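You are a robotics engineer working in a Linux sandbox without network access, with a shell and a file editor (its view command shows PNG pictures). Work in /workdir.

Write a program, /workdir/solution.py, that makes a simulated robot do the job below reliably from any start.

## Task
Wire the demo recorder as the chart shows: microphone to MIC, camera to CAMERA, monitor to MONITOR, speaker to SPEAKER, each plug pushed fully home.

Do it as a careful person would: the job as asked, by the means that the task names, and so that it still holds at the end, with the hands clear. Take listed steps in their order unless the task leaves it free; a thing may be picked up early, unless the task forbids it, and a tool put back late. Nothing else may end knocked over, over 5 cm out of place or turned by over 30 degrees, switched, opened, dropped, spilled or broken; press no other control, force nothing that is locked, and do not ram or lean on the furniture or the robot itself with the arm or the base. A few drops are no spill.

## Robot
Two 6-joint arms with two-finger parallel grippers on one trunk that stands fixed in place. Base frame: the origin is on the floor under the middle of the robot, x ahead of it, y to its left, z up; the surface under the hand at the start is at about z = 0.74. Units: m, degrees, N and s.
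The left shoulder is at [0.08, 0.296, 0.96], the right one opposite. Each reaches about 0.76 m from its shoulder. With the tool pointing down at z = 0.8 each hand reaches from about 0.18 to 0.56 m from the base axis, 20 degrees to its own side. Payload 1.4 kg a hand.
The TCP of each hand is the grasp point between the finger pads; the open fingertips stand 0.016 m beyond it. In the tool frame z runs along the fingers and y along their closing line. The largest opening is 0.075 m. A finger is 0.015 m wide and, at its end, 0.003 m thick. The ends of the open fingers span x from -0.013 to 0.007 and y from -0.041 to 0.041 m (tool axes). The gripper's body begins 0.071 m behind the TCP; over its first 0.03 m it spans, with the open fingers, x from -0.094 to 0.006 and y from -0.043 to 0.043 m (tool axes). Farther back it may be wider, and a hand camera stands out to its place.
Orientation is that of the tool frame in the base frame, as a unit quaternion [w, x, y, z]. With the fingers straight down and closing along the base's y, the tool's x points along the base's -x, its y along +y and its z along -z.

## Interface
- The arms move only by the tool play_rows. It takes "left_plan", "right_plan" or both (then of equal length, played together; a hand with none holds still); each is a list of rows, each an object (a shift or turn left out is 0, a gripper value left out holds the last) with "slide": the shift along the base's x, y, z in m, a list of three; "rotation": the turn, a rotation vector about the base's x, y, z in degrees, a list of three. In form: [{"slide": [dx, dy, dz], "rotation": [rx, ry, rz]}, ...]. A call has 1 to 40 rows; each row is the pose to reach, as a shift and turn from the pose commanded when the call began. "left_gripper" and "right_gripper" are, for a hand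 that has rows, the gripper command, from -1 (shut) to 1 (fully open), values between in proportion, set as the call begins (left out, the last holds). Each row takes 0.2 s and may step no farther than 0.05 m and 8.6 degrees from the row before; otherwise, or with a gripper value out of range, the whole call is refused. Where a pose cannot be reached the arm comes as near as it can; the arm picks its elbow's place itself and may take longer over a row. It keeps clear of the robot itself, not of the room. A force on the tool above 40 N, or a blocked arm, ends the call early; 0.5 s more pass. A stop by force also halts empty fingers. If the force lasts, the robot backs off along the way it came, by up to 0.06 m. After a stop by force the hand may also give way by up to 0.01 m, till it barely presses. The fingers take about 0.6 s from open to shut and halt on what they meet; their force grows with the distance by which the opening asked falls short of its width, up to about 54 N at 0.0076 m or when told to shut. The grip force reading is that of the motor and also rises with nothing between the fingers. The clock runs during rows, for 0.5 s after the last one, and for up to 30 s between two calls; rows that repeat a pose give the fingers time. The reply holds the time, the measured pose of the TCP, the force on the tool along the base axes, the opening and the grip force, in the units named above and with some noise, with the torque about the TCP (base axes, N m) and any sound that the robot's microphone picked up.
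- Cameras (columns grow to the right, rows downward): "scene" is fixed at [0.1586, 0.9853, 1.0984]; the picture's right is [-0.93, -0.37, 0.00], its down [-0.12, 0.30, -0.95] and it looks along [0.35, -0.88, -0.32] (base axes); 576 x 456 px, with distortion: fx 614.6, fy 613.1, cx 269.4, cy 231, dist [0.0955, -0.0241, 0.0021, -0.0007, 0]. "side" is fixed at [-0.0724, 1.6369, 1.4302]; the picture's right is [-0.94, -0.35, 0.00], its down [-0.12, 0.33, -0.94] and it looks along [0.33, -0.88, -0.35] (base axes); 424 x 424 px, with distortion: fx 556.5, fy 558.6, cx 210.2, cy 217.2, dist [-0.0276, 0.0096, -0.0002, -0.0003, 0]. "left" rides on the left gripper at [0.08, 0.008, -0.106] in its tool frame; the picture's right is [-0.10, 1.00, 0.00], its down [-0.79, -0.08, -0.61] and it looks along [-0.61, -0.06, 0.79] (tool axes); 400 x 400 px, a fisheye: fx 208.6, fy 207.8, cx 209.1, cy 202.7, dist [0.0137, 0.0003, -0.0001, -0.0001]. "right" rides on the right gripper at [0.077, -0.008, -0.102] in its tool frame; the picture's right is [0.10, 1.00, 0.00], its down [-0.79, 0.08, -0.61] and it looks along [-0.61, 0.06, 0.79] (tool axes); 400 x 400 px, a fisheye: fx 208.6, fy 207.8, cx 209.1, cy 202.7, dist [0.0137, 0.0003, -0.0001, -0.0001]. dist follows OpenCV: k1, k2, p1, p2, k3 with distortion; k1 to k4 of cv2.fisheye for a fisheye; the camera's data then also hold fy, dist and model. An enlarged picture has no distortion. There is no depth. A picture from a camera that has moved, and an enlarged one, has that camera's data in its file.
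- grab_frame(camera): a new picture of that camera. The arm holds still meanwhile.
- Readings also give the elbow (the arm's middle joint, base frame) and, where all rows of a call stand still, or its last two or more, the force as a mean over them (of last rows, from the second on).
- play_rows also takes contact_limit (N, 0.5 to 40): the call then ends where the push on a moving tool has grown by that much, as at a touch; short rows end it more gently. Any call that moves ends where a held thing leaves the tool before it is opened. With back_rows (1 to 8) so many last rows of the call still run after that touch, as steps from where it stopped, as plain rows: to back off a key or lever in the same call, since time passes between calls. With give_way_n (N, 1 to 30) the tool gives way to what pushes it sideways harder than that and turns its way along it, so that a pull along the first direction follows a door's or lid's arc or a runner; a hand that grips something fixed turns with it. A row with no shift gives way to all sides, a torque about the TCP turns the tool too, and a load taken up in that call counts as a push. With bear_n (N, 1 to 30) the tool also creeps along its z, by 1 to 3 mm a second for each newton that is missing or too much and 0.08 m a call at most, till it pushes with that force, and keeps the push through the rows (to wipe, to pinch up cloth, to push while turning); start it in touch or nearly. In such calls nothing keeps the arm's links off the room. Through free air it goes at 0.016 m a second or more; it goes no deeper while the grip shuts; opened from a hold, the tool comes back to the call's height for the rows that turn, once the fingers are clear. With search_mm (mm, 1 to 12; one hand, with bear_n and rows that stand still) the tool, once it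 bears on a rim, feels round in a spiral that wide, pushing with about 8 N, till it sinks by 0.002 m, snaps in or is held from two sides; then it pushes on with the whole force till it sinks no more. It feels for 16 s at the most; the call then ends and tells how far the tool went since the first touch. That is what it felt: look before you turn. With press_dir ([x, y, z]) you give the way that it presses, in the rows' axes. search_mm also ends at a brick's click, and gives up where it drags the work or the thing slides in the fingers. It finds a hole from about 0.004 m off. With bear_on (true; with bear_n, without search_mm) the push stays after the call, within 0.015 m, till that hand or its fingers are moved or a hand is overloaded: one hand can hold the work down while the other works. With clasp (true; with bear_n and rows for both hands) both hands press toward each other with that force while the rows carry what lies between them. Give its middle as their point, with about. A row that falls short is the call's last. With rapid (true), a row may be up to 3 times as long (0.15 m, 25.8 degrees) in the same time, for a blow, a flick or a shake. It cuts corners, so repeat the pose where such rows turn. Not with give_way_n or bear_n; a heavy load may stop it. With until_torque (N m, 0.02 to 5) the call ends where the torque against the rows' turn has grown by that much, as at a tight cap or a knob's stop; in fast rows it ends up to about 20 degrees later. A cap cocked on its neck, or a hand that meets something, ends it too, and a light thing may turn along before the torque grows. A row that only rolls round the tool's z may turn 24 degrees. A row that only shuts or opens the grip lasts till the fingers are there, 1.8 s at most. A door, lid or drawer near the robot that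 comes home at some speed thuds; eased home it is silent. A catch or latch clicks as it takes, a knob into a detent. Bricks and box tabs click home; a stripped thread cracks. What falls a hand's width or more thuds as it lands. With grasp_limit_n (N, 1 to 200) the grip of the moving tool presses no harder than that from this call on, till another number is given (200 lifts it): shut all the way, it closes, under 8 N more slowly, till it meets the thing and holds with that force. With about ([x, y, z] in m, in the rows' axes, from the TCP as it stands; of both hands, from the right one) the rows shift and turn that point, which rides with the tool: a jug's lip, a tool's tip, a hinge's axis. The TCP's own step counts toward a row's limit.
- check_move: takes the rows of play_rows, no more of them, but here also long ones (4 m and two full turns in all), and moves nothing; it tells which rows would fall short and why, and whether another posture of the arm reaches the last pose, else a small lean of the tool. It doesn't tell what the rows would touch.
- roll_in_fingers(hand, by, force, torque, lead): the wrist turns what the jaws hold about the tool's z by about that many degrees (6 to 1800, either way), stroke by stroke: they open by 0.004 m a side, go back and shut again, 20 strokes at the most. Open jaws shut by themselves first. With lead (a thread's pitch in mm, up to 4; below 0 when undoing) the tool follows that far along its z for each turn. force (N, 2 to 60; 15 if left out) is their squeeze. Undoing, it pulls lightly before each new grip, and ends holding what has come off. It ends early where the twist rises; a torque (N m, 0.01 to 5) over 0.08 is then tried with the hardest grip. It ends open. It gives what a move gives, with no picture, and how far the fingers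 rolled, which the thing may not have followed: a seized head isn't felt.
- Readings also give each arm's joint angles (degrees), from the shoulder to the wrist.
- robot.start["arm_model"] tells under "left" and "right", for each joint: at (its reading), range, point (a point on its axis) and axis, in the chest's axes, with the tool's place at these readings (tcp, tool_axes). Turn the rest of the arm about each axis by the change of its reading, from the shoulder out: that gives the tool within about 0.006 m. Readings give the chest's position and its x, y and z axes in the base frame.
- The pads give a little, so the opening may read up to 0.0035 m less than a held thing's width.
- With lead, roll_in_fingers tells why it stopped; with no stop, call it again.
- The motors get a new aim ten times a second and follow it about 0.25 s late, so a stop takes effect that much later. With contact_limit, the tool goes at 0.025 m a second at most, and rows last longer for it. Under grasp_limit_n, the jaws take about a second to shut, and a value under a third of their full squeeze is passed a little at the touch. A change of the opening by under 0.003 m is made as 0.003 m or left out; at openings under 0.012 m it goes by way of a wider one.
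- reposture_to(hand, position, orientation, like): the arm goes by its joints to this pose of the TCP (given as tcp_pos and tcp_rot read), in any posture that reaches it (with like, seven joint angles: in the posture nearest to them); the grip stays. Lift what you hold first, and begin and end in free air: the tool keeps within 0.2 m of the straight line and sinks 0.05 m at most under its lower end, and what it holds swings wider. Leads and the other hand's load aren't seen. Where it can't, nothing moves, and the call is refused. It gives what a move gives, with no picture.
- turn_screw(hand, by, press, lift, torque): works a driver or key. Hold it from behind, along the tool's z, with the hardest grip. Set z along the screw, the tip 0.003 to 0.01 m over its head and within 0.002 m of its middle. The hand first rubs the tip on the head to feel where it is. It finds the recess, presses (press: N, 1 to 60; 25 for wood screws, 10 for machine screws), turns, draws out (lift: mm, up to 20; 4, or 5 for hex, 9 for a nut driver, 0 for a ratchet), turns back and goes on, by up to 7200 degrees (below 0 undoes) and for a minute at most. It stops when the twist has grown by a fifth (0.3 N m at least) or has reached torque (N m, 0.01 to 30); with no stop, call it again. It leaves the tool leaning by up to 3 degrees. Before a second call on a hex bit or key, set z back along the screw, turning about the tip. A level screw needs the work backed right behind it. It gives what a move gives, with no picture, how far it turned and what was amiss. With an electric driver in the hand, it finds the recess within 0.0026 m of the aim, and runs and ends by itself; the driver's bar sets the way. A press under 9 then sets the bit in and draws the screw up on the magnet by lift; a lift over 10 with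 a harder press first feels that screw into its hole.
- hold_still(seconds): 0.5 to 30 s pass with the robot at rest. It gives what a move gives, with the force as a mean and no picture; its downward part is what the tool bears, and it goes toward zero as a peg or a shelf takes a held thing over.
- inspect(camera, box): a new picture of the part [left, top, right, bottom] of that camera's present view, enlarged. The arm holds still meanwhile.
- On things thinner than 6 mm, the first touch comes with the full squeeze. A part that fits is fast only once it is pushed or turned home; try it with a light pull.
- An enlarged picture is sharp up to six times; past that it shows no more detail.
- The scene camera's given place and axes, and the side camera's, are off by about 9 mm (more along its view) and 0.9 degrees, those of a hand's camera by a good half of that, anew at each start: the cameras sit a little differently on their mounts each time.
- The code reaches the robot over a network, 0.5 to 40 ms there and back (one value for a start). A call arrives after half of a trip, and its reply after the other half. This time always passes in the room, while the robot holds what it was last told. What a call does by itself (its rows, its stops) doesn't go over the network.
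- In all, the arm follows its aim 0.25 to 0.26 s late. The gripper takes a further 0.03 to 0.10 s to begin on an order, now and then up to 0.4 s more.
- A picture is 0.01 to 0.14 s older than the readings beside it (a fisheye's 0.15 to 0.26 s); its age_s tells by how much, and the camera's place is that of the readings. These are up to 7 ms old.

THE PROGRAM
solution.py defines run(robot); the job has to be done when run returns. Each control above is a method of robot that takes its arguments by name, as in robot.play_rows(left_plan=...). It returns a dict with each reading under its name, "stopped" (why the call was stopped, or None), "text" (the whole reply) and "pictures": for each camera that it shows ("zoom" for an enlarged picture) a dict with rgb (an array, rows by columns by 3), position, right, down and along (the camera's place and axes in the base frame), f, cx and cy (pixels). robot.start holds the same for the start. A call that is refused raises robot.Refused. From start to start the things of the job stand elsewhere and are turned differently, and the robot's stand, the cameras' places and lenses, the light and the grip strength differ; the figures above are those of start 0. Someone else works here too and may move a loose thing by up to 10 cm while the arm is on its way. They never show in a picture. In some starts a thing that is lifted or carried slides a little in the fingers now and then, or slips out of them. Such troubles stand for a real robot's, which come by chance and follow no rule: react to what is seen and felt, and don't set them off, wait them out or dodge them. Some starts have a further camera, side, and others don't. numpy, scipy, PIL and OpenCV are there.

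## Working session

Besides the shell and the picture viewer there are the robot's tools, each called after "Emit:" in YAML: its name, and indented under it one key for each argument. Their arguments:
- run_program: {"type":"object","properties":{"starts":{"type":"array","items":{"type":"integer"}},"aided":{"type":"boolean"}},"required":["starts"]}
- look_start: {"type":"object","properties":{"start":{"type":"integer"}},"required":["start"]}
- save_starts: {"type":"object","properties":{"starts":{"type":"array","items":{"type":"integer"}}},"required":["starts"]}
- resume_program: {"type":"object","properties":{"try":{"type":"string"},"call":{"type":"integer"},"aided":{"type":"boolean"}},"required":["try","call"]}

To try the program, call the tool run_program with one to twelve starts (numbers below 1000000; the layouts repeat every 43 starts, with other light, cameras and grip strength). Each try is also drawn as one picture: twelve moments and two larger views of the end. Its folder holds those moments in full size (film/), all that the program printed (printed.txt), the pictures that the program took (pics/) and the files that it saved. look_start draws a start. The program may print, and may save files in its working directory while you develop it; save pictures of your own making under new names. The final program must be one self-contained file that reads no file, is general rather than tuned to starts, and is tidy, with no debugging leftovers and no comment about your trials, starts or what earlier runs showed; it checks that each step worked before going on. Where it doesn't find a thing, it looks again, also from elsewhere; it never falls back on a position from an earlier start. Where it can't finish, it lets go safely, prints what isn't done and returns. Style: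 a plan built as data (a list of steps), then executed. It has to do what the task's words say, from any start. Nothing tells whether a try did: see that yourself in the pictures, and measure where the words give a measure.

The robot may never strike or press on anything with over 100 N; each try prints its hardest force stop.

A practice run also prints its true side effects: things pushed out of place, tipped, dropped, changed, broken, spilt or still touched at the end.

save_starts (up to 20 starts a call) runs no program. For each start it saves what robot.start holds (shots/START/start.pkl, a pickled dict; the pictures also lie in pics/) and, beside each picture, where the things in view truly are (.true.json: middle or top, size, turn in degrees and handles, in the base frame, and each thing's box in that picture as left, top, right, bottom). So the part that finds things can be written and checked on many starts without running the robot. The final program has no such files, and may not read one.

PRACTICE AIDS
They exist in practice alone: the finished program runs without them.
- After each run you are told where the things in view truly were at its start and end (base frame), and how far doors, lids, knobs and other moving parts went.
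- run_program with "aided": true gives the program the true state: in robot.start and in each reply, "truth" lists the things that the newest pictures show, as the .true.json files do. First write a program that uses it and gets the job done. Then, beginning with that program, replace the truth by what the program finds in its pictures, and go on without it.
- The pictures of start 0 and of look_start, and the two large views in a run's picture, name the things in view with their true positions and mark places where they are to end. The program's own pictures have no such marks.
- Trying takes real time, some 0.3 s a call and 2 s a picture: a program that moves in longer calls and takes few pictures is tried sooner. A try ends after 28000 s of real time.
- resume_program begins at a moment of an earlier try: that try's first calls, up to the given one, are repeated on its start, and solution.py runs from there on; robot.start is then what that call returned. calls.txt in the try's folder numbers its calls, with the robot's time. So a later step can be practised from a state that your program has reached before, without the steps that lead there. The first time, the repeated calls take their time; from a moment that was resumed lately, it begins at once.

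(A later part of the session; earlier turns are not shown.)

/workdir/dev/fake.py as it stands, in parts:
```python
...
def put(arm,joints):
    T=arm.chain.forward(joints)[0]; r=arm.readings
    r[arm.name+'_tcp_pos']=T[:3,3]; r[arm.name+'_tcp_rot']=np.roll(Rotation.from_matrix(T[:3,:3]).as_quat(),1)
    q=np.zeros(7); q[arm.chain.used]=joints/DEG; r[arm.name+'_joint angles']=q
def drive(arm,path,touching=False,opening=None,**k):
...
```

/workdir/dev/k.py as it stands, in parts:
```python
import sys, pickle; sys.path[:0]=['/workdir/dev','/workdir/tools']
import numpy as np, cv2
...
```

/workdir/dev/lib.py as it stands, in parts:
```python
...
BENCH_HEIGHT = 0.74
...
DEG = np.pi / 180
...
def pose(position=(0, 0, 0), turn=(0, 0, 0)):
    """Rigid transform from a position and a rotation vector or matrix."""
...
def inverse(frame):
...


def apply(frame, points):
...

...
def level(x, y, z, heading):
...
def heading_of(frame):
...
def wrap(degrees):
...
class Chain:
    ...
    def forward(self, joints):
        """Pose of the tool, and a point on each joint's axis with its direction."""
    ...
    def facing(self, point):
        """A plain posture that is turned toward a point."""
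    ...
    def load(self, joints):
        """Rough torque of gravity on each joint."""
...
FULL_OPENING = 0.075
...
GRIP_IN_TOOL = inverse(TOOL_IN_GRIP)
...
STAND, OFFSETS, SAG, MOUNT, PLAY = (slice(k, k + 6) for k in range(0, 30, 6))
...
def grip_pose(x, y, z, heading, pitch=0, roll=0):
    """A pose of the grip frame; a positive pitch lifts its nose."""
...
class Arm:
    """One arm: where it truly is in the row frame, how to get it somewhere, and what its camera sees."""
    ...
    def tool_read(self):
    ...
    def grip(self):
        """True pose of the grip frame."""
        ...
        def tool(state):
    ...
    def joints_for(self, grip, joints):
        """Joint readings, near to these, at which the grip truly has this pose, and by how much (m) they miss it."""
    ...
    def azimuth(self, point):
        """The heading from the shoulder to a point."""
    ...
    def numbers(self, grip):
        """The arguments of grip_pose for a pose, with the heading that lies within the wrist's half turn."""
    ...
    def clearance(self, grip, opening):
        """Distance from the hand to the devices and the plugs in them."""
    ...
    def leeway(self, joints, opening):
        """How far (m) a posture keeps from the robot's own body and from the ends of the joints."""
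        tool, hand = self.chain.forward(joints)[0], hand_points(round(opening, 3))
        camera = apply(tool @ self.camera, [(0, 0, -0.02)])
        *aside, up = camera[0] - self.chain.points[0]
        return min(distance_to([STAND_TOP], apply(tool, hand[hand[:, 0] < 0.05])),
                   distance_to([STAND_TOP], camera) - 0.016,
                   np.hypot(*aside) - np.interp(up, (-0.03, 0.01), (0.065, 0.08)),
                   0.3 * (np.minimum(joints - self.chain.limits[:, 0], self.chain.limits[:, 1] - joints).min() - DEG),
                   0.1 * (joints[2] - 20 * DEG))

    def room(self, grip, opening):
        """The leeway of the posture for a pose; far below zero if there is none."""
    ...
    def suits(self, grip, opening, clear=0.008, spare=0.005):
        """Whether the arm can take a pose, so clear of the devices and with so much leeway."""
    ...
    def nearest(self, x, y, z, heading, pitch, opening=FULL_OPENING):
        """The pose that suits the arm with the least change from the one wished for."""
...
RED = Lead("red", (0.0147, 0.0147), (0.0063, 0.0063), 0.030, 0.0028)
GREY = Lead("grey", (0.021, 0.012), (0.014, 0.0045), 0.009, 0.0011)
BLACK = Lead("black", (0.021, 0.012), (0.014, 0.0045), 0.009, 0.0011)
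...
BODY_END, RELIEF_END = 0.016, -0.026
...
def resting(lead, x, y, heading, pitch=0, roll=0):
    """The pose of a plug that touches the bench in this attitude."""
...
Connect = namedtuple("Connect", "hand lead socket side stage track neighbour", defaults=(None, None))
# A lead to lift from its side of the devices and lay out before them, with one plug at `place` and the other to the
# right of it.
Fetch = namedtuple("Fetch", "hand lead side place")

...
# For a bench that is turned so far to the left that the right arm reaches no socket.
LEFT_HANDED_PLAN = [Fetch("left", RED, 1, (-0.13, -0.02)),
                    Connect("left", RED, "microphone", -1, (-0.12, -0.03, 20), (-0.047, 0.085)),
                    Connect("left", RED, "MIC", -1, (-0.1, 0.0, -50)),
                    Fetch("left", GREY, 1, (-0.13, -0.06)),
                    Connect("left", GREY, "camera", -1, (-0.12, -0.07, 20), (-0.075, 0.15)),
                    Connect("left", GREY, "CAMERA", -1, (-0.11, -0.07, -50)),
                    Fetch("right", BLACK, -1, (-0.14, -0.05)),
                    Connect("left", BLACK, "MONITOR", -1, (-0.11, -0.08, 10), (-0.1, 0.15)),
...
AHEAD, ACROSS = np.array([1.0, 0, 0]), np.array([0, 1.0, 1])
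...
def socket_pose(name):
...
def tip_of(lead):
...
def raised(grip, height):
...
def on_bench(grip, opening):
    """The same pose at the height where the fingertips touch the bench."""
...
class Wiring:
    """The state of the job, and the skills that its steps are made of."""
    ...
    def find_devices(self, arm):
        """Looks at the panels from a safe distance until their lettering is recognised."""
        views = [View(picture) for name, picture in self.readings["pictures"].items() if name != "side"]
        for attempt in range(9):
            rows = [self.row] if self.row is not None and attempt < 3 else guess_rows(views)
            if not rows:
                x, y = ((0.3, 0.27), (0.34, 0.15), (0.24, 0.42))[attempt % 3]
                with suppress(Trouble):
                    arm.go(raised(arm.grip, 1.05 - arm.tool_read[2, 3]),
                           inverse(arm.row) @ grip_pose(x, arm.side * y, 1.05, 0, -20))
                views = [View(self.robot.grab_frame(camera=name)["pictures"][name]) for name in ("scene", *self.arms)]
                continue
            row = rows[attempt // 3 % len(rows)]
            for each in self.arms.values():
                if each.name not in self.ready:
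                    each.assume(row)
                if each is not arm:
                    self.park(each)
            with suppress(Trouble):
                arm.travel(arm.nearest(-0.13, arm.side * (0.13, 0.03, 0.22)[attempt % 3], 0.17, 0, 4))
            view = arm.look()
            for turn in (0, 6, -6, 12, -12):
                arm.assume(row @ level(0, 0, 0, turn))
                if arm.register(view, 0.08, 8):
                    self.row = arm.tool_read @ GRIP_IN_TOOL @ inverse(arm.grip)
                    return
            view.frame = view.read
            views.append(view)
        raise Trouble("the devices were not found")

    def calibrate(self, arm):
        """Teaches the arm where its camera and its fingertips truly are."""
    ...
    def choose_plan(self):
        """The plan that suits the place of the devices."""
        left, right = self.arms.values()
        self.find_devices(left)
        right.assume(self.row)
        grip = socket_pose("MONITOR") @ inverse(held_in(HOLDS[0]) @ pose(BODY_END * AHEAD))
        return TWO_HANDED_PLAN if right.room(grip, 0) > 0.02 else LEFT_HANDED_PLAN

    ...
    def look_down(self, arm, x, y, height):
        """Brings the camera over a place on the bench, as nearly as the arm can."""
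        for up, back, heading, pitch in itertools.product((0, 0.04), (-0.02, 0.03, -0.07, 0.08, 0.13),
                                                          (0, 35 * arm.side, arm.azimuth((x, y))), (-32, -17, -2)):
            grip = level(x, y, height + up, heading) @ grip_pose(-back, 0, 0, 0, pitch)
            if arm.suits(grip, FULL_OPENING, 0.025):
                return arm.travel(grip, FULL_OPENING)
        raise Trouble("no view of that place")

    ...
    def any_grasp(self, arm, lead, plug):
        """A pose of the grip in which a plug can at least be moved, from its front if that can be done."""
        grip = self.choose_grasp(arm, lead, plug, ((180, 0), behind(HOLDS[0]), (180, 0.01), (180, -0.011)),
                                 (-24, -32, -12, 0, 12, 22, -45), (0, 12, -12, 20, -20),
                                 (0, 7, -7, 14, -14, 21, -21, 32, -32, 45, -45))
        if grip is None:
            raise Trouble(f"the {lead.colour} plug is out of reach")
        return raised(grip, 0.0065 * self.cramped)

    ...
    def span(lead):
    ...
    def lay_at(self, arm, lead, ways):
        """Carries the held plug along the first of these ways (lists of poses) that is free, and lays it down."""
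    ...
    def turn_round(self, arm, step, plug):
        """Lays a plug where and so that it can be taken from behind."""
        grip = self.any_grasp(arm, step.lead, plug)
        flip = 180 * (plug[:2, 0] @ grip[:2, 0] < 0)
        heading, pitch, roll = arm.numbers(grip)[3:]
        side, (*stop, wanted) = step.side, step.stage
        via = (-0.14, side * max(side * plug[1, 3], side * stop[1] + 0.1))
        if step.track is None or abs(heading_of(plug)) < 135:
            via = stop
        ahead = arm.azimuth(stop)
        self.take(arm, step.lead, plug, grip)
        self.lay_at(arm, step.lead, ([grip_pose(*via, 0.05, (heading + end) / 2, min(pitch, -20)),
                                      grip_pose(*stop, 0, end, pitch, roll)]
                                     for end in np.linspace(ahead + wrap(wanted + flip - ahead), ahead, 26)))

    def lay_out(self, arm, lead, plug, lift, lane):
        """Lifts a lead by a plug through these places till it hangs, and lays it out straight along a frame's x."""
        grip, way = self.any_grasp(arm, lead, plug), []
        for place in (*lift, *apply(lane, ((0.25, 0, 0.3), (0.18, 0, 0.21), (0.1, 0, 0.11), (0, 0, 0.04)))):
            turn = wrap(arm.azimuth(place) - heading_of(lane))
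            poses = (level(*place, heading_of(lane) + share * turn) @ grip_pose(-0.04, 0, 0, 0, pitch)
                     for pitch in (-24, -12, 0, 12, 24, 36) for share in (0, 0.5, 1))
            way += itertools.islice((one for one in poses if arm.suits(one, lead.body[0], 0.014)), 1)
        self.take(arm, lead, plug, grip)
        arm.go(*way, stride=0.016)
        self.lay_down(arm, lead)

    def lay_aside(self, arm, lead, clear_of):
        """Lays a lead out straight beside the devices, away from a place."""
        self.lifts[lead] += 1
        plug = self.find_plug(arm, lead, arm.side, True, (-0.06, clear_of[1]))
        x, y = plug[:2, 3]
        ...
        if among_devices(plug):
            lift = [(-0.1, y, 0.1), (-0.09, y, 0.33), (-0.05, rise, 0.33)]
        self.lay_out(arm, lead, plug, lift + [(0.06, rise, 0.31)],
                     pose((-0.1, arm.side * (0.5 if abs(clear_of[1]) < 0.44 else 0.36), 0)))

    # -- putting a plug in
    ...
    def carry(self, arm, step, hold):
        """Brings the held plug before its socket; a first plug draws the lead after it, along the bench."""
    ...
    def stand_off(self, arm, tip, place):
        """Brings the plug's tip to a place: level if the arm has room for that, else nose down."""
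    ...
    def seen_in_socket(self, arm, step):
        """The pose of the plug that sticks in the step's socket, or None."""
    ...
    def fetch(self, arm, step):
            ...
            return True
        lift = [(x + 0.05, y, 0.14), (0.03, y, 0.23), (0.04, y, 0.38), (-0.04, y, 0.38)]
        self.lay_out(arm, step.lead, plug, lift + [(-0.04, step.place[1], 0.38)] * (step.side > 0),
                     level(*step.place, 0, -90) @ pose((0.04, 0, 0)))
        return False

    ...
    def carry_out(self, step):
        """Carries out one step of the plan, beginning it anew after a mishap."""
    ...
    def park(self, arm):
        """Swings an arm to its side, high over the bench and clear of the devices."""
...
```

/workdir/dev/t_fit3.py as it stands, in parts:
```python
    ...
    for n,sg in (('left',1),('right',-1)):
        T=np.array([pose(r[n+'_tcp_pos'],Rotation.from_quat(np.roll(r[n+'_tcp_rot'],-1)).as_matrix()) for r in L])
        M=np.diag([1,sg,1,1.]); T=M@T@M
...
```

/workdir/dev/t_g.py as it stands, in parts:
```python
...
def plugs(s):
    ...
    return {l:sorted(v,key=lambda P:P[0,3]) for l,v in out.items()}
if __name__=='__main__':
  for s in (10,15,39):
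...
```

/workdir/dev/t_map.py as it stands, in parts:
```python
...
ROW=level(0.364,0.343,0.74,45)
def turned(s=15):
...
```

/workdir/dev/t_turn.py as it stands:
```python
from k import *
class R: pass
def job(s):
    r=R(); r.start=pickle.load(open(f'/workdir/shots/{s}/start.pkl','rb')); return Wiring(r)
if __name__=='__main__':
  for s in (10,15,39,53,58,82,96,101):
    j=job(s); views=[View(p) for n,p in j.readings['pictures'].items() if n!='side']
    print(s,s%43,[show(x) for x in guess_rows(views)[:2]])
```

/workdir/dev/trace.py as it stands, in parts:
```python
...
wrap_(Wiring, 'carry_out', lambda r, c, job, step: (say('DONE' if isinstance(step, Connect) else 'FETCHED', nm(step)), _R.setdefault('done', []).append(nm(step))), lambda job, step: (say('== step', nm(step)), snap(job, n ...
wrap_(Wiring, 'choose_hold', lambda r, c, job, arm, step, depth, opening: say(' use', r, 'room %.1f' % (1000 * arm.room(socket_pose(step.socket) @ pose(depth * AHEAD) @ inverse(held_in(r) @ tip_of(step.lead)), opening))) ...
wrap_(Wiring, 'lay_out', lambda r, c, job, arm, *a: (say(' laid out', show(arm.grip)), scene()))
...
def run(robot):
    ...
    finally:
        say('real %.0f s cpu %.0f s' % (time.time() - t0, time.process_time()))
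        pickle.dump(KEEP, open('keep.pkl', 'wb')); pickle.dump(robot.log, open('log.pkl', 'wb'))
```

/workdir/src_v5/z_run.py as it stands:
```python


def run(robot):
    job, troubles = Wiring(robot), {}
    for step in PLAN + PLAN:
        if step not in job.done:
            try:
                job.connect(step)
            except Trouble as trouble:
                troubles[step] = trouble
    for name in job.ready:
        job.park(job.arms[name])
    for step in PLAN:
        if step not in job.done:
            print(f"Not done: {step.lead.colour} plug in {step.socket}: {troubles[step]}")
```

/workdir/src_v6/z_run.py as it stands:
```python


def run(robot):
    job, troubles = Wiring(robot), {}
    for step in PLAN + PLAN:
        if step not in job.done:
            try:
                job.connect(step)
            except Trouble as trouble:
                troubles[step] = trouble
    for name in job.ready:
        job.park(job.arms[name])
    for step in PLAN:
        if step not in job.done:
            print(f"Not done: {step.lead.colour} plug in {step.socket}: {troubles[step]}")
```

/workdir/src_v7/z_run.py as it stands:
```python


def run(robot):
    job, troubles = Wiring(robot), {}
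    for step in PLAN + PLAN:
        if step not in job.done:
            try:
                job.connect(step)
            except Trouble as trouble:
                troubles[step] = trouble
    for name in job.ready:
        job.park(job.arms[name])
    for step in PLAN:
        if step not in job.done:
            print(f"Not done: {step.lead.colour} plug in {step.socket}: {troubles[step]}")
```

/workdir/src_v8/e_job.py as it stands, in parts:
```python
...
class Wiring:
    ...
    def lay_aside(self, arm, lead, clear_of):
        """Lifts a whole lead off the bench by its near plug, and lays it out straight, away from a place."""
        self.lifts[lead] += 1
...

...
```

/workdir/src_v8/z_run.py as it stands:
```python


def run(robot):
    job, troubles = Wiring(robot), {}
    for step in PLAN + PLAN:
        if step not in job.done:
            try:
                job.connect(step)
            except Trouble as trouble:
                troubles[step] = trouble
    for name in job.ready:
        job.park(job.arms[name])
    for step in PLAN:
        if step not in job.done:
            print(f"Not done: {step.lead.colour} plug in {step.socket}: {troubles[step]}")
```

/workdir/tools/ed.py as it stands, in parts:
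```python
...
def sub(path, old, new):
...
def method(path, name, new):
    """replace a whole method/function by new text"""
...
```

```bash
cd /workdir && cat > /tmp/e4.py <<'E'
import sys,re; sys.path.insert(0,'/workdir/tools')
from ed import *
sub(J,'''                    self.row = arm.tool_read @ GRIP_IN_TOOL @ inverse(arm.grip)
''','''                    row = arm.tool_read @ GRIP_IN_TOOL @ inverse(arm.grip)
                    self.row = level(*row[:2, 3], BENCH_HEIGHT, heading_of(row))
''')
sub(J,'''        self.find_devices(left)
        right.assume''','''        with suppress(Trouble):
            self.calibrate(left)
        if self.row is None:
            self.find_devices(left)
        right.assume''')
E
python3 /tmp/e4.py && tools/build.sh src/z_run.py dev/trace.py && cat > dev/t_seq.py <<'E'
# kinematic dry run of the left-handed plan with perception stubbed
from t_g import *
import lib, replay, glob, time
def put(arm,joints):
    T=arm.chain.forward(joints)[0]; r=arm.readings
    r[arm.name+'_tcp_pos']=T[:3,3]; r[arm.name+'_tcp_rot']=np.roll(Rotation.from_matrix(T[:3,:3]).as_quat(),1)
    q=np.zeros(7); q[arm.chain.used]=joints/DEG; r[arm.name+'_joint angles']=q
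def S(T): 
    h,d,r=Rotation.from_matrix(T[:3,:3]).as_euler('ZYX',degrees=True); return '(%d %d %d|%d %d %d)'%(*np.round(T[:3,3]*1000),round(h),round(-d),round(r))
def dry(args):
    s,seed,verbose=args; out=[]
    def say(*a):
        if verbose: out.append(' '.join(map(str,a)))
    j=turned(s); rng=np.random.default_rng(seed); W={'plug':None,'lead':None}
    snaps=sorted(glob.glob('/workdir/runs/03[36]_start*/snap_speaker.pkl'))
    if seed:
        d=pickle.load(open(snaps[seed%len(snaps)],'rb'))
        for n,a in j.arms.items():
            a.state=d['arms'][n]['state'].copy(); a.state[STAND]=np.r_[rng.normal(0,0.005,3),np.array([0,0,rng.normal(0,1)])*DEG]
            # keep the mean of the tilt out, so that the row stays level with the stand
    def drive(arm,path,touching=False,opening=None,**k):
        put(arm,path[-1])
        if opening is not None: arm.readings[arm.name+'_width']=opening
    Arm.drive=drive
    Arm.locate=lambda *a,**k:True
    Arm.zoom=lambda *a,**k:None; Arm.look=lambda *a,**k:None; Arm.hidden=lambda *a,**k:None; Arm.register=lambda *a,**k:True
    Arm.calibrate_fingertips=lambda a:(say('  tips',S(a.grip)),True)[1]
    Arm.relax=lambda a:None
    def so(arm,o,**k): arm.readings[arm.name+'_width']=o or W['lead'].body[0]-0.0014
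    Arm.set_opening=so
    lib.fit_lying=lambda v,l,p,*a,**k:(p,1.0)
    lib.fit_plug=lambda v,l,p,*a,**k:(p,1.0)
    if not hasattr(Arm,'_go'): Arm._go=Arm.go
    def go(arm,*g,**k):
        if len(g)>2: say('  go',*map(S,g))
        return Arm._go(arm,*g,**k)
    Arm.go=go
    P=plugs(s); loose={l:P[l][0] for l in P}
    def find_plug(arm,lead,side,first,usual):
        W['lead']=lead; p=loose[lead]
        for place in (j.last_seen.get(lead,usual),p[:2,3]): j.look_down(arm,*place,0.1)
        say('  look',S(arm.grip),'at',S(p)); return p
    j.find_plug=find_plug
    def take(arm,lead,plug,grip):
        say('  take',S(grip),'room %.0f'%(1000*arm.room(grip,j.span(lead)))); Wiring.take(j,arm,lead,plug,grip); W['flip']=180*(plug[:2,0]@grip[:2,0]<0)
    j.take=take
    def lay_down(arm,lead):
        g=arm.grip; loose[lead]=resting(lead,*g[:2,3],heading_of(g)+W['flip']); say('  lay',S(g)); Wiring.lay_down(j,arm,lead)
    j.lay_down=lay_down
    def insert(arm,step,hold,held):
        j.carry(arm,step,hold); f=arm.grip; tip=held@tip_of(step.lead); c=socket_pose(step.socket)[:3,3]; o=[]
        for up in (0.01,0):
            for dist in (0.026,0.016,0.006): j.stand_off(arm,tip,c+(-dist,0,up)); o.append('%d'%round(np.arcsin((arm.grip@tip)[2,0])/DEG))
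        r=arm.room(pose(c-0.003*AHEAD)@inverse(tip),arm.opening)
        say('  front',S(f),tuple(hold),*o,'room %.1f'%(r*1000))
        if r<0.004: out.append('TIGHT %s %.1f'%(step.socket,r*1000))
        if hold.pitch<-17 : out.append('%s:%d'%(step.socket,hold.pitch))
        W['depth']=step.lead.pin_length-hold.short; j.lodged.add(step)
        put(arm,arm.joints_for(pose(c+W['depth']*AHEAD)@inverse(tip),arm.joints)[0])
        y=c[1]+(-0.25 if step.track else 0); loose[step.lead]=resting(step.lead,-0.085 if y>-0.1 else -0.12,y,-95)
    j.insert=insert
    def seen(arm,step):
        if Wiring.seen_in_socket(j,arm,step) is None: out.append('UNSEEN')
        say('  check',S(arm.grip)); return socket_pose(step.socket)@pose((W['depth']-step.lead.pin_length-BODY_END,0,0))
    j.seen_in_socket=seen; j.feel=lambda arm,tip:arm.grip@tip
    def press(arm,step,hold,tip,seen_):
        say('  again',tuple(hold),'room %.1f'%(1000*arm.room(arm.grip,j.span(step.lead)))); W['depth']=step.lead.pin_length-hold.short
    j.press_home=press
    def recover(arm,step): raise RuntimeError(sys.exc_info()[1])
    j.recover=recover
    plan=j.choose_plan()
    for step in plan:
        nm=getattr(step,'socket','fetch '+step.lead.colour); say(nm); t=time.process_time()
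        try: j.carry_out(step)
        except (RuntimeError,Trouble) as e:
            import traceback; c=e.__context__ or e
            out.append('FAIL %s %s %s'%(nm,e,'/'.join(f.name for f in traceback.extract_tb(c.__traceback__)[1:])))
            if isinstance(step,Fetch): loose[step.lead]=resting(step.lead,*step.place,90)
            else: j.plugged.add(step.lead); loose[step.lead]=resting(step.lead,-0.1,socket_pose(step.socket)[1,3]-0.25,-95)
            arm=j.arms[step.hand]; put(arm,arm.joints_for(arm.nearest(-0.12,-0.1,0.15,0,-20),arm.chain.facing(apply(ROW,(-0.12,-0.1,0.15))))[0])
        say('  cpu %.0f'%(time.process_time()-t))
    for a in j.arms.values(): j.park(a); say('park',S(a.grip))
    return '%d/%d '%(s,seed)+('\n' if verbose else '; ').join(out)
if __name__=='__main__':
    if len(sys.argv)>2: print(dry((int(sys.argv[1]),int(sys.argv[2]),True)))
    else:
        with mp.Pool(8) as Pl: print('\n'.join(Pl.map(dry,[(s,k,False) for k in range(int(sys.argv[1])) for s in (10,15,39)],1)))
E
cd dev; export OMP_NUM_THREADS=1; nproc; time python3 t_seq.py 15 0
```

```text
1
15/0   tips (-130 20 70|0 -32 0)
fetch red
  look (-78 311 100|0 -32 0) at (-98 311 7|-178 0 0)
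  take (-98 311 3|-5 -32 0) room 6
  go (-83 330 140|-29 -24 0) (-4 332 230|-33 -24 0) (3 295 380|24 0 0) (-55 17 380|-67 0 0) (-130 -270 300|-90 0 0) (-130 -200 210|-90 -24 0) (-130 -120 110|-90 -24 0) (-130 -20 40|-90 -24 0)
  lay (-130 -20 40|-90 -24 0)
  look (-110 -20 100|0 -32 0) at (-130 -20 7|90 0 0)
  cpu 1
microphone
  look (-110 -20 100|0 -32 0) at (-130 -20 7|90 0 0)
  take (-130 -20 4|-90 -24 0) room 43
  lay (-120 -30 34|-160 -24 0)
  look (-100 -30 100|0 -32 0) at (-120 -30 7|20 0 0)
  take (-121 -30 5|20 -22 0) room 71
  go (-47 0 85|57 -32 0) (-47 255 85|95 -32 0) (-47 255 85|30 -25 0) (-70 230 60|0 -43 0)
  front (-70 230 60|0 -43 0) (-22, 0.002, 0.011) -6 0 0 -12 0 0 room 14.1
microphone:-22
  check (-60 255 95|0 -18 0)
  check (-60 255 95|0 -18 0)
  again (-17, 0.011, 0) room 9.9
  check (-60 255 95|0 -18 0)
  cpu 1
MIC
  look (-65 5 100|0 -32 0) at (-85 5 7|-95 0 0)
  take (-84 13 5|-95 -15 0) room 48
  front (-100 59 60|0 -39 0) (-15, 0.009, 0) 0 0 0 0 0 0 room 7.2
  check (-75 84 95|0 -18 0)
  cpu 0
fetch grey
  look (-103 391 100|0 -32 0) at (-123 391 6|-173 0 0)
  take (-123 391 4|7 -24 0) room 10
  go (-110 405 140|-20 -24 0) (-6 409 230|-27 -24 0) (8 368 380|36 0 0) (-68 363 380|45 0 0) (-54 -22 380|-70 0 0) (-130 -310 300|-90 0 0) (-130 -240 210|-90 -24 0) (-130 -160 110|-90 -24 0) (-130 -60 40|-90 -24 0)
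FAIL fetch grey the way is not free fetch/lay_out/go/go
  cpu 1
camera
  look (-110 -60 100|0 -32 0) at (-130 -60 6|90 0 0)
  take (-130 -60 4|-90 -24 0) room 71
  lay (-120 -70 34|-160 -24 0)
  look (-100 -70 100|0 -32 0) at (-120 -70 6|20 0 0)
  take (-129 -73 5|20 -17 0) room 92
  go (-75 -43 150|47 -27 0) (-75 166 150|94 -27 0) (-75 166 100|30 -32 0) (-100 141 60|0 -48 0)
  front (-100 141 60|0 -48 0) (-17, 0.011, 0) -6 0 0 -6 0 0 room 8.8
  check (-60 166 95|0 -26 0)
  cpu 1
CAMERA
  look (-65 -84 100|0 -32 0) at (-85 -84 6|-95 0 0)
  take (-84 -78 6|-95 0 0) room 100
  front (-100 3 60|0 -30 0) (0, 0.007, 0) 0 0 0 0 0 0 room 38.2
  check (-75 28 95|0 -18 0)
  cpu 0
fetch black
  tips (-110 -200 80|0 -8 0)
  look (-149 -443 100|0 -2 0) at (-119 -443 6|-170 0 0)
  take (-119 -443 6|10 0 0) room 57
  go (-107 -430 140|-19 0 0) (-8 -432 230|-16 36 0) (-78 -431 380|-18 36 0) (-179 -333 300|-11 0 0) (-180 -268 210|-3 -12 0) (-180 -194 110|5 -24 0) (-178 -101 40|16 -24 0)
  lay (-178 -101 40|16 -24 0)
  look (-159 -101 100|0 -17 0) at (-178 -101 6|-164 0 0)
  cpu 2
MONITOR
  look (-158 -101 100|0 -32 0) at (-178 -101 6|-164 0 0)
  take (-178 -101 4|16 -24 0) room 75
  lay (-110 -80 34|-170 -24 0)
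  look (-90 -80 100|0 -32 0) at (-110 -80 6|10 0 0)
  take (-116 -81 6|10 0 0) room 75
  front (-100 -53 60|0 -30 0) (0, 0.007, 0) 0 0 0 0 0 0 room 77.7
  check (-75 -28 95|0 -18 0)
  cpu 1
monitor
  look (-100 -278 100|0 -32 0) at (-120 -278 6|-95 0 0)
  take (-119 -272 6|-95 0 0) room 146
  front (-100 -191 60|0 -30 0) (0, 0.007, 0) 0 0 0 0 0 0 room 153.5
  check (-75 -166 95|0 -18 0)
  cpu 0
SPEAKER
  look (-26 -343 100|-67 -2 0) at (5 -416 6|-159 0 0)
  take (5 -416 7|-24 22 0) room 34
FAIL SPEAKER there is no room to lay the plug down connect/turn_round/lay_at
  cpu 3
speaker
  look (-95 -353 100|-74 -2 0) at (-100 -334 6|-95 0 0)
  take (-99 -328 6|-95 0 0) room 110
  front (-100 -285 60|0 -30 0) (0, 0.007, 0) 0 0 0 0 0 0 room 99.2
  check (-75 -260 95|0 -18 0)
  cpu 1
park (-75 -260 95|0 -18 0)
park (-623 -502 210|-65 -32 0)
real	0m15.606s
user	0m15.368s
sys	0m0.140s
```

```bash
cd /workdir/dev; export OMP_NUM_THREADS=1; cat > t_h.py <<'E'
from t_map import *
arm=j.arms['left']; print(arm.chain.limits/DEG)
for x,z in ((-0.04,0.32),(-0.04,0.36),(0,0.36),(-0.04,0.21),(-0.08,0.21)):
  print('x',x,'z',z)
  for y in (0.42,0.34,0.26,0.18,0.1,0.0,-0.1,-0.25):
    o=[]
    for p in (-32,-24,-12,0,12,24):
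        good=[h for h in range(-120,121,15) if arm.room(grip_pose(x,y,z,h,p),0.02)>0.004]
        runs=[]
        for h in good:
            if runs and runs[-1][1]==h-15: runs[-1][1]=h
            else: runs.append([h,h])
        o.append('%-20s'%(','.join('%d:%d'%tuple(r) for r in runs) or '.'))
    print('  %5.2f'%y,*o)
E
python3 t_h.py
```

```text
[[-148.  173.]
 [ -88.  118.]
 [   2.  175.]
 [ -88.   88.]
 [   2.  178.]
 [-118.  118.]]
x -0.04 z 0.32
   0.42 .                    .                    0:90                 -15:105              -15:105              -15:105             
   0.34 .                    .                    -15:90               -15:90               -15:90               -15:90              
   0.26 .                    .                    -15:60               -30:0,45:75          -30:0,45:75          -30:0,45:60         
   0.18 .                    .                    -45:-15,15:30        -45:-30,30:45        -45:-30,30:45        -45:-30,30:45       
   0.10 .                    .                    -60:15               -75:-30,0:30         -75:-45,0:30         -75:-45,0:30        
   0.00 .                    .                    -90:0                -105:15              -105:15              -105:15             
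  -0.10 .                    .                    -90:-15              -105:0               -120:0               -120:0              
  -0.25 .                    .                    .                    -90:-30              -120:-15             -120:-15            
x -0.04 z 0.36
   0.42 .                    .                    .                    0:90                 0:105                0:105               
   0.34 .                    .                    .                    0:75                 -15:90               -15:90              
   0.26 .                    .                    .                    -15:0,45:45          -15:0,45:60          -15:0,45:60         
   0.18 .                    .                    .                    -30:-30,30:30        -30:-30,30:30        -30:-30,30:30       
   0.10 .                    .                    .                    -60:-30,0:15         -60:-45,0:15         -60:-45,0:15        
   0.00 .                    .                    .                    -75:0                -90:0                -90:0               
  -0.10 .                    .                    .                    -90:-15              -105:0               -105:0              
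  -0.25 .                    .                    .                    .                    -105:-30             -120:-15            
x 0 z 0.36
   0.42 .                    .                    .                    0:90                 0:90                 -15:105             
   0.34 .                    .                    .                    -15:75               -15:75               -15:90              
   0.26 .                    .                    .                    -15:60               -30:60               -30:60              
   0.18 .                    .                    .                    -45:30               -45:45               -45:45              
   0.10 .                    .                    .                    -60:15               -60:30               -60:30              
   0.00 .                    .                    .                    -75:0                -90:15               -90:15              
  -0.10 .                    .                    .                    -90:-15              -105:0               -105:0              
  -0.25 .                    .                    .                    .                    -90:-30              -105:-15            
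x -0.04 z 0.21
   0.42 -60:120              -60:120              -60:120              -45:120              -30:120              -30:120             
   0.34 -75:120              -75:120              -60:120              -60:120              -45:120              -30:105             
   0.26 -105:120             -90:120              -90:120              -75:0,45:105         -60:0,45:105         -45:0,45:90         
   0.18 -120:120             -120:105             -105:-15,15:105      -90:-30,30:90        -75:-30,30:75        -60:-30,30:60       
   0.10 -120:90              -120:90              -120:75              -120:-30,0:75        -105:-45,0:60        -90:-45,0:45        
   0.00 -120:75              -120:75              -120:60              -120:45              -120:45              -120:30             
  -0.10 -120:60              -120:60              -120:45              -120:30              -120:30              -120:15             
  -0.25 .                    .                    -120:0               -120:0               -120:0               -120:0              
x -0.08 z 0.21
   0.42 -60:120              -60:120              -45:120              -45:120              -30:120              -15:120             
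   0.34 -75:120              -75:120              -60:120              -45:120              -30:30,60:120        -30:30,60:105       
   0.26 -90:120              -90:0,45:120         -75:0,60:120         -60:0,60:120         -45:0,60:105         -30:0,60:75         
   0.18 -120:-15,30:120      -120:-30,30:120      -105:-30,45:105      -90:-30,45:90        -75:-30,45:75        -60:-30,45:45       
   0.10 -120:90              -120:-45,0:90        -120:-60,0:75        -120:-60,15:60       -105:-60,15:45       -90:-60,15:30       
   0.00 -120:75              -120:60              -120:60              -120:45              -120:30              -120:15             
  -0.10 -120:60              -120:45              -120:45              -120:30              -120:30              -120:15             
  -0.25 .                    .                    -120:0               -120:0               -120:0               -120:0              
```

```bash
cd /workdir && cat > /tmp/e5.py <<'E'
import sys,re; sys.path.insert(0,'/workdir/tools')
from ed import *
sub(J,'''            turn = wrap(arm.azimuth(place) - heading_of(lane))
            poses = (level(*place, heading_of(lane) + share * turn) @ grip_pose(-0.04, 0, 0, 0, pitch)
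                     for pitch in (-24, -12, 0, 12, 24, 36) for share in (0, 0.5, 1))
''','''            ahead = arm.azimuth(place)
            poses = (grip_pose(*place, ahead, lean) @ level(0, 0, 0, share * wrap(heading_of(lane) - ahead))
                     @ grip_pose(-0.04, 0, 0, 0, -24) for lean in range(0, 61, 12) for share in (1, 0.75, 0.5, 0))
''')
sub(J,"level(*step.place, 0, -90) @ pose((0.04, 0, 0)))","level(*step.place, 0, -90))")
sub(J,'Fetch("left", RED, 1, (-0.13, -0.02))','Fetch("left", RED, 1, (-0.13, -0.06))')
sub(J,'Fetch("left", GREY, 1, (-0.13, -0.06))','Fetch("left", GREY, 1, (-0.13, -0.1))')
sub(J,'Fetch("right", BLACK, -1, (-0.14, -0.05))','Fetch("right", BLACK, -1, (-0.11, -0.08))')
sub(J,'(-24, -32, -12, 0, 12, 22, -45)','(-24, -32, -12, 0, 10, 17, -45)')
sub(J,'''        self.take(arm, step.lead, plug, grip)
        self.lay_at(arm, step.lead, ([grip_pose(*via, 0.05, (heading + end) / 2, min(pitch, -20)),
''','''        self.take(arm, step.lead, plug, grip)
        self.lay_at(arm, step.lead, ([arm.nearest(*via, 0.05, (heading + end) / 2, min(pitch, -20), arm.opening),
''')
sub('/workdir/dev/t_seq.py',"""    plan=j.choose_plan()
""","""    def park(arm): Wiring.park(j,arm); say('  park',arm.name,S(arm.grip)) if abs(arm.tool_read[1,3])>0.38 else out.append('NOPARK')
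    j.park=park
    plan=j.choose_plan()
""")
sub('/workdir/dev/t_seq.py',"j.park(a); say('park',S(a.grip))","j.park(a)")
E
python3 /tmp/e5.py && tools/build.sh src/z_run.py dev/trace.py; cd dev; export OMP_NUM_THREADS=1; time python3 t_seq.py 15 0 | grep -v "look\|check\|park right\|cpu"
```

```text
  tips (-130 20 70|0 -32 0)
fetch red
  take (-98 311 3|-5 -32 0) room 6
  go (-69 345 140|-59 -24 0) (11 346 230|-61 -24 0) (21 346 379|-52 -20 26) (-73 331 372|-23 -11 21) (-38 -22 368|-86 -5 15) (-129 -273 284|-89 -1 5) (-130 -200 210|-90 -24 0) (-130 -120 110|-90 -24 0) (-130 -20 40|-90 -24 0)
  lay (-130 -20 40|-90 -24 0)
microphone
  take (-130 -20 4|-90 -24 0) room 43
  lay (-120 -30 34|-160 -24 0)
  take (-121 -30 5|20 -22 0) room 71
  go (-47 0 85|57 -32 0) (-47 255 85|95 -32 0) (-47 255 85|30 -25 0) (-70 230 60|0 -43 0)
  front (-70 230 60|0 -43 0) (-22, 0.002, 0.011) -6 0 0 -12 0 0 room 14.1
microphone:-22
  again (-17, 0.011, 0) room 9.9
MIC
  take (-84 13 5|-95 -15 0) room 48
  front (-100 59 60|0 -39 0) (-15, 0.009, 0) 0 0 0 0 0 0 room 7.2
fetch grey
  take (-123 391 4|7 -24 0) room 10
  go (-96 424 140|-55 -24 0) (9 425 230|-58 -24 0) (19 425 381|-48 -24 26) (-76 407 374|-15 -13 23) (-38 -62 367|-87 -4 14) (-129 -313 284|-89 0 5) (-130 -240 210|-90 -24 0) (-130 -160 110|-90 -24 0) (-130 -60 40|-90 -24 0)
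  lay (-130 -60 40|-90 -24 0)
camera
  take (-130 -60 4|-90 -24 0) room 71
  lay (-120 -70 34|-160 -24 0)
  take (-129 -73 5|20 -17 0) room 92
  go (-75 -43 150|47 -27 0) (-75 166 150|94 -27 0) (-75 166 100|30 -32 0) (-100 141 60|0 -48 0)
  front (-100 141 60|0 -48 0) (-17, 0.011, 0) -6 0 0 -6 0 0 room 8.8
CAMERA
  take (-84 -78 6|-95 0 0) room 100
  front (-100 3 60|0 -30 0) (0, 0.007, 0) 0 0 0 0 0 0 room 38.2
fetch black
NOPARK
  tips (-110 -200 80|0 -8 0)
NOPARK
  take (-119 -443 6|10 0 0) room 57
  go (-90 -411 127|-51 -4 14) (35 -404 220|-77 1 56) (-34 -405 369|-78 2 56) (-146 -324 284|-9 0 0) (-110 -220 209|-80 -21 26) (-126 -143 107|-61 -20 12) (-128 -44 38|-59 -21 13)
FAIL fetch black the way is not free fetch/lay_out/go/go
MONITOR
  take (-110 -80 4|-90 -24 0) room 99
  lay (-110 -80 34|-170 -24 0)
  take (-116 -81 6|10 0 0) room 75
  front (-100 -53 60|0 -30 0) (0, 0.007, 0) 0 0 0 0 0 0 room 77.7
monitor
  take (-119 -272 6|-95 0 0) room 146
  front (-100 -191 60|0 -30 0) (0, 0.007, 0) 0 0 0 0 0 0 room 153.5
SPEAKER
  take (5 -416 10|-11 17 -12) room 37
  lay (-120 -260 40|-104 17 -12)
  take (-120 -260 4|-104 -24 0) room 90
  lay (-120 -260 34|-180 -24 0)
  take (-126 -260 6|0 0 0) room 110
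  go (-100 -230 150|29 -10 0) (-100 -84 150|38 -10 0) (-85 -84 100|30 -15 0) (-100 -109 60|0 -30 0)
  front (-100 -109 60|0 -30 0) (0, 0.007, 0) 0 0 0 0 0 0 room 113.7
speaker
  take (-119 -328 6|-95 0 0) room 115
FAIL speaker no way leads there connect/take/take/travel
NOPARK
real	0m22.028s
user	0m21.883s
sys	0m0.100s
```

```bash
cd /workdir && cat > /tmp/e6.py <<'E'
import sys,re; sys.path.insert(0,'/workdir/tools')
from ed import *
method(J,'lay_out','''
    def lay_out(self, arm, lead, plug, places, heading):
        """Leads a plug through these places, with the grip as near to this heading as it can be, and lays it down."""
        grip, way = self.any_grasp(arm, lead, plug), []
        for place in places:
            ahead = arm.azimuth(place)
            poses = (grip_pose(*place, ahead, lean) @ level(0, 0, 0, share * wrap(heading - ahead))
                     @ grip_pose(-0.04, 0, 0, 0, -24) for lean in range(0, 61, 12) for share in (1, 0.75, 0.5, 0))
            way += itertools.islice((one for one in poses if arm.suits(one, lead.body[0], 0.014, 0.012)), 1)
        self.take(arm, lead, plug, grip)
        arm.go(*way, stride=0.016)
        self.lay_down(arm, lead)
''')
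sub(J,'''        self.lay_out(arm, lead, plug, lift + [(0.06, rise, 0.31)],
                     pose((-0.1, arm.side * (0.5 if abs(clear_of[1]) < 0.44 else 0.36), 0)))
''','''        lane = pose((-0.1, arm.side * (0.5 if abs(clear_of[1]) < 0.44 else 0.36), 0))
        self.lay_out(arm, lead, plug, [*lift, (0.06, rise, 0.31), *apply(lane, LAYING)], 0)
''')
sub(J,'"""Lays a lead out straight beside the devices, away from a place."""','"""Lifts a whole lead off the bench by its near plug, and lays it out straight, away from a place."""')
sub(J,'''        lift = [(x + 0.05, y, 0.14), (0.03, y, 0.23), (0.04, y, 0.38), (-0.04, y, 0.38)]
        self.lay_out(arm, step.lead, plug, lift + [(-0.04, step.place[1], 0.38)] * (step.side > 0),
                     level(*step.place, 0, -90))
''','''        laying, (ahead, height) = apply(level(*step.place, 0, -90), LAYING), step.track
        lift = [(x + 0.05, y, 0.14), (ahead + 0.07, y, 0.23), (ahead + 0.08, y, height), (ahead, y, height),
                (ahead, (y + laying[0, 1]) / 2, height)]
        self.lay_out(arm, step.lead, plug, [*lift, *laying], step.heading)
''')
sub(J,'''# A lead to lift from its side of the devices and lay out before them, with one plug at `place` and the other to the
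# right of it.
Fetch = namedtuple("Fetch", "hand lead side place")''','''# A lead to lift from its side of the devices, carry along `track` with the grip at `heading`, and lay out before the
# devices, with one plug at `place` and the other to the right of it.
Fetch = namedtuple("Fetch", "hand lead side track heading place")''')
sub(J,'Fetch("left", RED, 1, (-0.13, -0.06))','Fetch("left", RED, 1, (-0.04, 0.37), -90, (-0.13, -0.06))')
sub(J,'Fetch("left", GREY, 1, (-0.13, -0.1))','Fetch("left", GREY, 1, (-0.04, 0.37), -90, (-0.13, -0.1))')
sub(J,'Fetch("right", BLACK, -1, (-0.11, -0.08))','Fetch("right", BLACK, -1, (-0.11, 0.35), -20, (-0.1, -0.07))')
sub(J,'DROOP = ','# The way of the upper plug while a hanging lead is laid out along x.\nLAYING = ((0.25, 0, 0.3), (0.18, 0, 0.21), (0.1, 0, 0.11), (0, 0, 0.04))\nDROOP = ')
E
python3 /tmp/e6.py && tools/build.sh src/z_run.py dev/trace.py; cd dev; export OMP_NUM_THREADS=1; cat > t_d.py <<'E'
from t_seq import *
arm=j.arms['left']
def place(g): put(arm,arm.joints_for(g,arm.chain.facing(apply(ROW,g[:3,3])))[0])
def line(stops,opening):
    q=arm.joints; last=arm.numbers(arm.grip)
    for g in stops:
        n=arm.numbers(g)
        for s in np.linspace(last,n,9)[1:]:
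            G=grip_pose(*s); q,miss=arm.joints_for(G,q); print(S(G),'%.1f %.0f %.0f'%(miss*1000,1000*arm.clearance(G,opening),1000*arm.leeway(q,opening)),(q/DEG).round())
        last=n
place(grip_pose(-0.095,-0.353,0.1,-74,-2)); line([grip_pose(-0.119,-0.328,0.075,-95,0),grip_pose(-0.119,-0.328,0.036,-95,0)],0.028)
for x,y,z in ((0.28, 0.45, 0.95), (0.12, 0.58, 0.96), (0.2, 0.42, 1.05), (0.26, 0.3, 1.05)):
    g=inverse(ROW)@grip_pose(x,y,z,20,-32); print(S(g),arm.clearance(g,0.075),arm.room(g,0.075))
E
python3 t_d.py
```

```text
(-98 -350 97|-77 -2 0) 0.0 94 83 [29. 49. 67. 33. 89. -2.]
(-101 -347 94|-79 -2 0) 0.0 93 87 [29. 48. 70. 31. 88. -4.]
(-104 -344 91|-82 -1 0) 0.0 93 91 [29. 47. 72. 29. 86. -7.]
(-107 -340 87|-85 -1 0) 0.0 93 95 [29. 46. 75. 28. 85. -9.]
(-110 -337 84|-87 -1 0) 0.0 92 99 [ 29.  45.  77.  26.  83. -11.]
(-113 -334 81|-90 -1 0) 0.0 92 102 [ 29.  45.  78.  25.  82. -13.]
(-116 -331 78|-92 0 0) 0.0 92 105 [ 29.  44.  80.  24.  80. -16.]
(-119 -328 75|-95 0 0) 0.0 91 108 [ 29.  44.  82.  23.  79. -18.]
(-119 -328 70|-95 0 0) 0.0 89 109 [ 29.  44.  82.  22.  79. -18.]
(-119 -328 65|-95 0 0) 0.0 87 109 [ 29.  45.  83.  21.  79. -18.]
(-119 -328 60|-95 0 0) 0.0 85 110 [ 29.  45.  83.  20.  79. -18.]
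(-119 -328 55|-95 0 0) 0.0 83 111 [ 29.  46.  83.  20.  79. -18.]
(-119 -328 51|-95 0 0) 0.0 81 111 [ 29.  46.  84.  19.  79. -18.]
(-119 -328 46|-95 0 0) 0.0 79 112 [ 29.  47.  84.  18.  79. -18.]
(-119 -328 41|-95 0 0) 0.0 77 112 [ 29.  47.  84.  17.  79. -18.]
(-119 -328 36|-95 0 0) 0.0 75 113 [ 29.  48.  85.  16.  79. -18.]
(16 135 210|-25 -32 0) 0.020378426381952586 0.0794105966999535
(-5 340 220|-25 -32 0) 0.020027681264037478 0.06716697271576731
(-62 170 310|-25 -32 0) 0.11458696129662566 -1
(-104 43 310|-25 -32 0) 0.167282975117606 -1
```

```bash
cd /workdir && cat > /tmp/e7.py <<'E'
import sys,re; sys.path.insert(0,'/workdir/tools')
from ed import *
sub(J,'((0.28, 0.45, 0.95), (0.12, 0.58, 0.96), (0.2, 0.42, 1.05), (0.26, 0.3, 1.05))','((0.28, 0.45, 0.95), (0.06, 0.57, 0.95), (0.2, 0.42, 0.97))')
sub('/workdir/dev/t_seq.py',"""    Arm.go=go
""","""    Arm.go=go
    if not hasattr(Arm,'_tr'): Arm._tr=Arm.travel
    def travel(arm,g,*a,**k):
        try: return Arm._tr(arm,g,*a,**k)
        except Trouble: out.append('noway %s>%s %s'%(S(arm.grip),S(g),(arm.joints/DEG).round())); raise
    Arm.travel=travel
""")
E
python3 /tmp/e7.py && tools/build.sh src/z_run.py dev/trace.py; cd dev; export OMP_NUM_THREADS=1; time python3 t_seq.py 15 0 | grep -v "look\|check\|park right\|cpu" | sed -n '/fetch black/,$p'; python3 t_seq.py 39 0 | head -12;  python3 t_seq.py 10 0 | head -8
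```

```text
fetch black
  park left (-54 375 210|-25 -32 0)
  tips (-110 -200 80|0 -8 0)
  park left (-54 375 210|-25 -32 0)
  take (-119 -443 6|10 0 0) room 57
  go (-104 -430 124|-20 0 1) (-70 -431 207|-20 12 1) (-49 -435 315|-20 36 3) (-140 -432 326|-20 12 0) (-140 -370 327|-20 12 4) (-130 -307 277|-19 11 7) (-134 -236 195|-18 -1 8) (-137 -156 103|-18 -13 6) (-137 -56 33|-18 -14 7)
  lay (-137 -56 33|-18 -14 7)
MONITOR
  take (-137 -56 4|-18 -24 0) room 35
  lay (-110 -80 34|-170 -24 0)
  take (-116 -81 6|10 0 0) room 75
  front (-100 -53 60|0 -30 0) (0, 0.007, 0) 0 0 0 0 0 0 room 77.7
monitor
  take (-119 -272 6|-95 0 0) room 146
  front (-100 -191 60|0 -30 0) (0, 0.007, 0) 0 0 0 0 0 0 room 153.5
SPEAKER
  take (5 -416 10|-11 17 -12) room 37
  lay (-120 -260 40|-104 17 -12)
  take (-120 -260 4|-104 -24 0) room 90
  lay (-120 -260 34|-180 -24 0)
  take (-126 -260 6|0 0 0) room 110
  go (-100 -230 150|29 -10 0) (-100 -84 150|38 -10 0) (-85 -84 100|30 -15 0) (-100 -109 60|0 -30 0)
  front (-100 -109 60|0 -30 0) (0, 0.007, 0) 0 0 0 0 0 0 room 113.7
speaker
  take (-119 -328 6|-95 0 0) room 115
noway (-104 -323 100|35 -32 0)>(-119 -328 36|-95 0 0) [ 25.  67.  30.  83.  90. 105.]
FAIL speaker no way leads there connect/take/take/travel/travel
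  park left (-54 375 210|-25 -32 0)
39/0   park right (-620 -501 210|-65 -32 0)
noway (-54 83 229|-46 -32 0)>(-190 130 170|0 -4 0) [-14.  -3. 107.  76.  90. -15.]
  tips (-130 20 70|0 -32 0)
fetch red
  park right (-623 -500 210|-65 -32 0)
  look (-63 244 100|0 -17 0) at (-83 244 7|172 0 0)
  take (-77 243 9|140 -24 20) room 9
  go (-33 284 140|-90 -24 0) (30 284 230|-90 -24 0) (39 284 373|-79 -27 26) (-70 269 360|-31 -9 19) (-38 5 358|-86 -6 16) (-129 -273 284|-89 -1 5) (-130 -200 210|-90 -24 0) (-130 -120 110|-90 -24 0) (-130 -20 40|-90 -24 0)
  lay (-130 -20 40|-90 -24 0)
  look (-110 -20 100|0 -32 0) at (-130 -20 7|-90 0 0)
  cpu 6
microphone
10/0   park right (-620 -501 210|-65 -32 0)
noway (-46 369 260|-45 -32 -1)>(-190 130 170|0 -4 0) [-79.   2.  95.  84.  90. -78.]
  tips (-130 20 70|0 -32 0)
fetch red
  park right (-623 -503 210|-65 -32 0)
  look (-65 276 100|0 -32 0) at (-85 276 7|-177 0 0)
  take (-85 276 5|48 -45 0) room 24
  go (-54 311 140|-62 -24 0) (30 316 230|-90 -24 0) (22 312 367|-54 -18 25) (-72 299 361|-27 -10 20) (-38 21 359|-85 -6 17) (-129 -273 284|-89 -1 5) (-130 -200 210|-90 -24 0) (-130 -120 110|-90 -24 0) (-130 -20 40|-90 -24 0)
real	0m21.403s
user	0m21.305s
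sys	0m0.095s
```

```bash
cd /workdir && cat > /tmp/e8.py <<'E'
import sys,re; sys.path.insert(0,'/workdir/tools')
from ed import *
sub(C,'''(0.065, 0.08)),
''','''(0.065, 0.08)),
                   np.linalg.norm((tool[:3, 3] - self.chain.points[0])[:2]) - 0.115,
''')
sub(J,'arm.suits(grip, FULL_OPENING, 0.025):','arm.suits(grip, FULL_OPENING, 0.025, 0.015):')
E
python3 /tmp/e8.py && tools/build.sh src/z_run.py dev/trace.py; cd dev; export OMP_NUM_THREADS=1; cat > t_d.py <<'E'
from t_seq import *
arm=j.arms['left']
for s in (10,39):
  P=plugs(s)[RED][0]; print(s,S(P))
  for along in (0,-0.011):
   for roll in (0,12,-12,20,-20):
    o=[]
    for skew in (-21,0,21,32,45):
        r=[(round(1000*min(arm.room(raised(g,h),0.0307) for h in (0,0.04,0.07))),p) for p in (-12,-24,-32,-45) for g in [on_bench(grip_pose(*apply(P,(along,0,0))[:2],0,heading_of(P)+180+skew,p,roll),0.0307)] if arm.clearance(g,0.0307)>0.004]
        o.append('%-12s'%str(max(r) if r else '-'))
    print(along,'%3d'%roll,*o)
E
python3 t_d.py
```

```text
10 (-85 276 7|-177 0 0)
0   0 (-6, -24)    (-12, -24)   (-12, -24)   (-12, -24)   (19, -45)   
0  12 (-16, -24)   (-32, -12)   (-32, -12)   (-32, -12)   (-32, -12)  
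0 -12 (-6, -12)    (-12, -24)   (-12, -24)   (20, -45)    (19, -45)   
0  20 (-26, -24)   (-32, -12)   (-32, -12)   (-32, -12)   -           
0 -20 (10, -24)    (-13, -24)   (19, -45)    (19, -45)    (18, -45)   
-0.011   0 (-8, -12)    (-36, -12)   (-36, -12)   (-36, -12)   (1, -32)    
-0.011  12 (-10, -24)   (-32, -12)   (-32, -12)   (-32, -12)   -           
-0.011 -12 (3, -12)     (-12, -24)   (-12, -24)   (20, -45)    (19, -45)   
-0.011  20 (-18, -24)   (-32, -12)   -            -            -           
-0.011 -20 (19, -24)    (-13, -24)   (20, -45)    (19, -45)    (18, -45)   
39 (-83 244 7|172 0 0)
0   0 (-25, -12)   (-14, -24)   (-12, -24)   (-36, -12)   (-36, -12)  
0  12 (-32, -24)   (-17, -24)   (-32, -12)   (-32, -12)   (-32, -12)  
0 -12 (-10, -12)   (-36, -12)   (-12, -24)   (-13, -24)   (-14, -24)  
0  20 (-34, -24)   (-18, -24)   (-32, -12)   (-32, -12)   -           
0 -20 (-1, -12)    (-37, -12)   (-14, -24)   (-14, -24)   (-3, -32)   
-0.011   0 (-18, -12)   (-36, -12)   (-36, -12)   (-36, -12)   (-36, -12)  
-0.011  12 (-23, -24)   (-32, -12)   (-32, -12)   (-32, -12)   -           
-0.011 -12 (-4, -12)    (-36, -12)   (-12, -24)   (-12, -24)   (-12, -24)  
-0.011  20 (-25, -24)   (-32, -12)   (-32, -12)   -            -           
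-0.011 -20 -            (-35, -12)   (-14, -24)   (-14, -24)   (-14, -24)  
```

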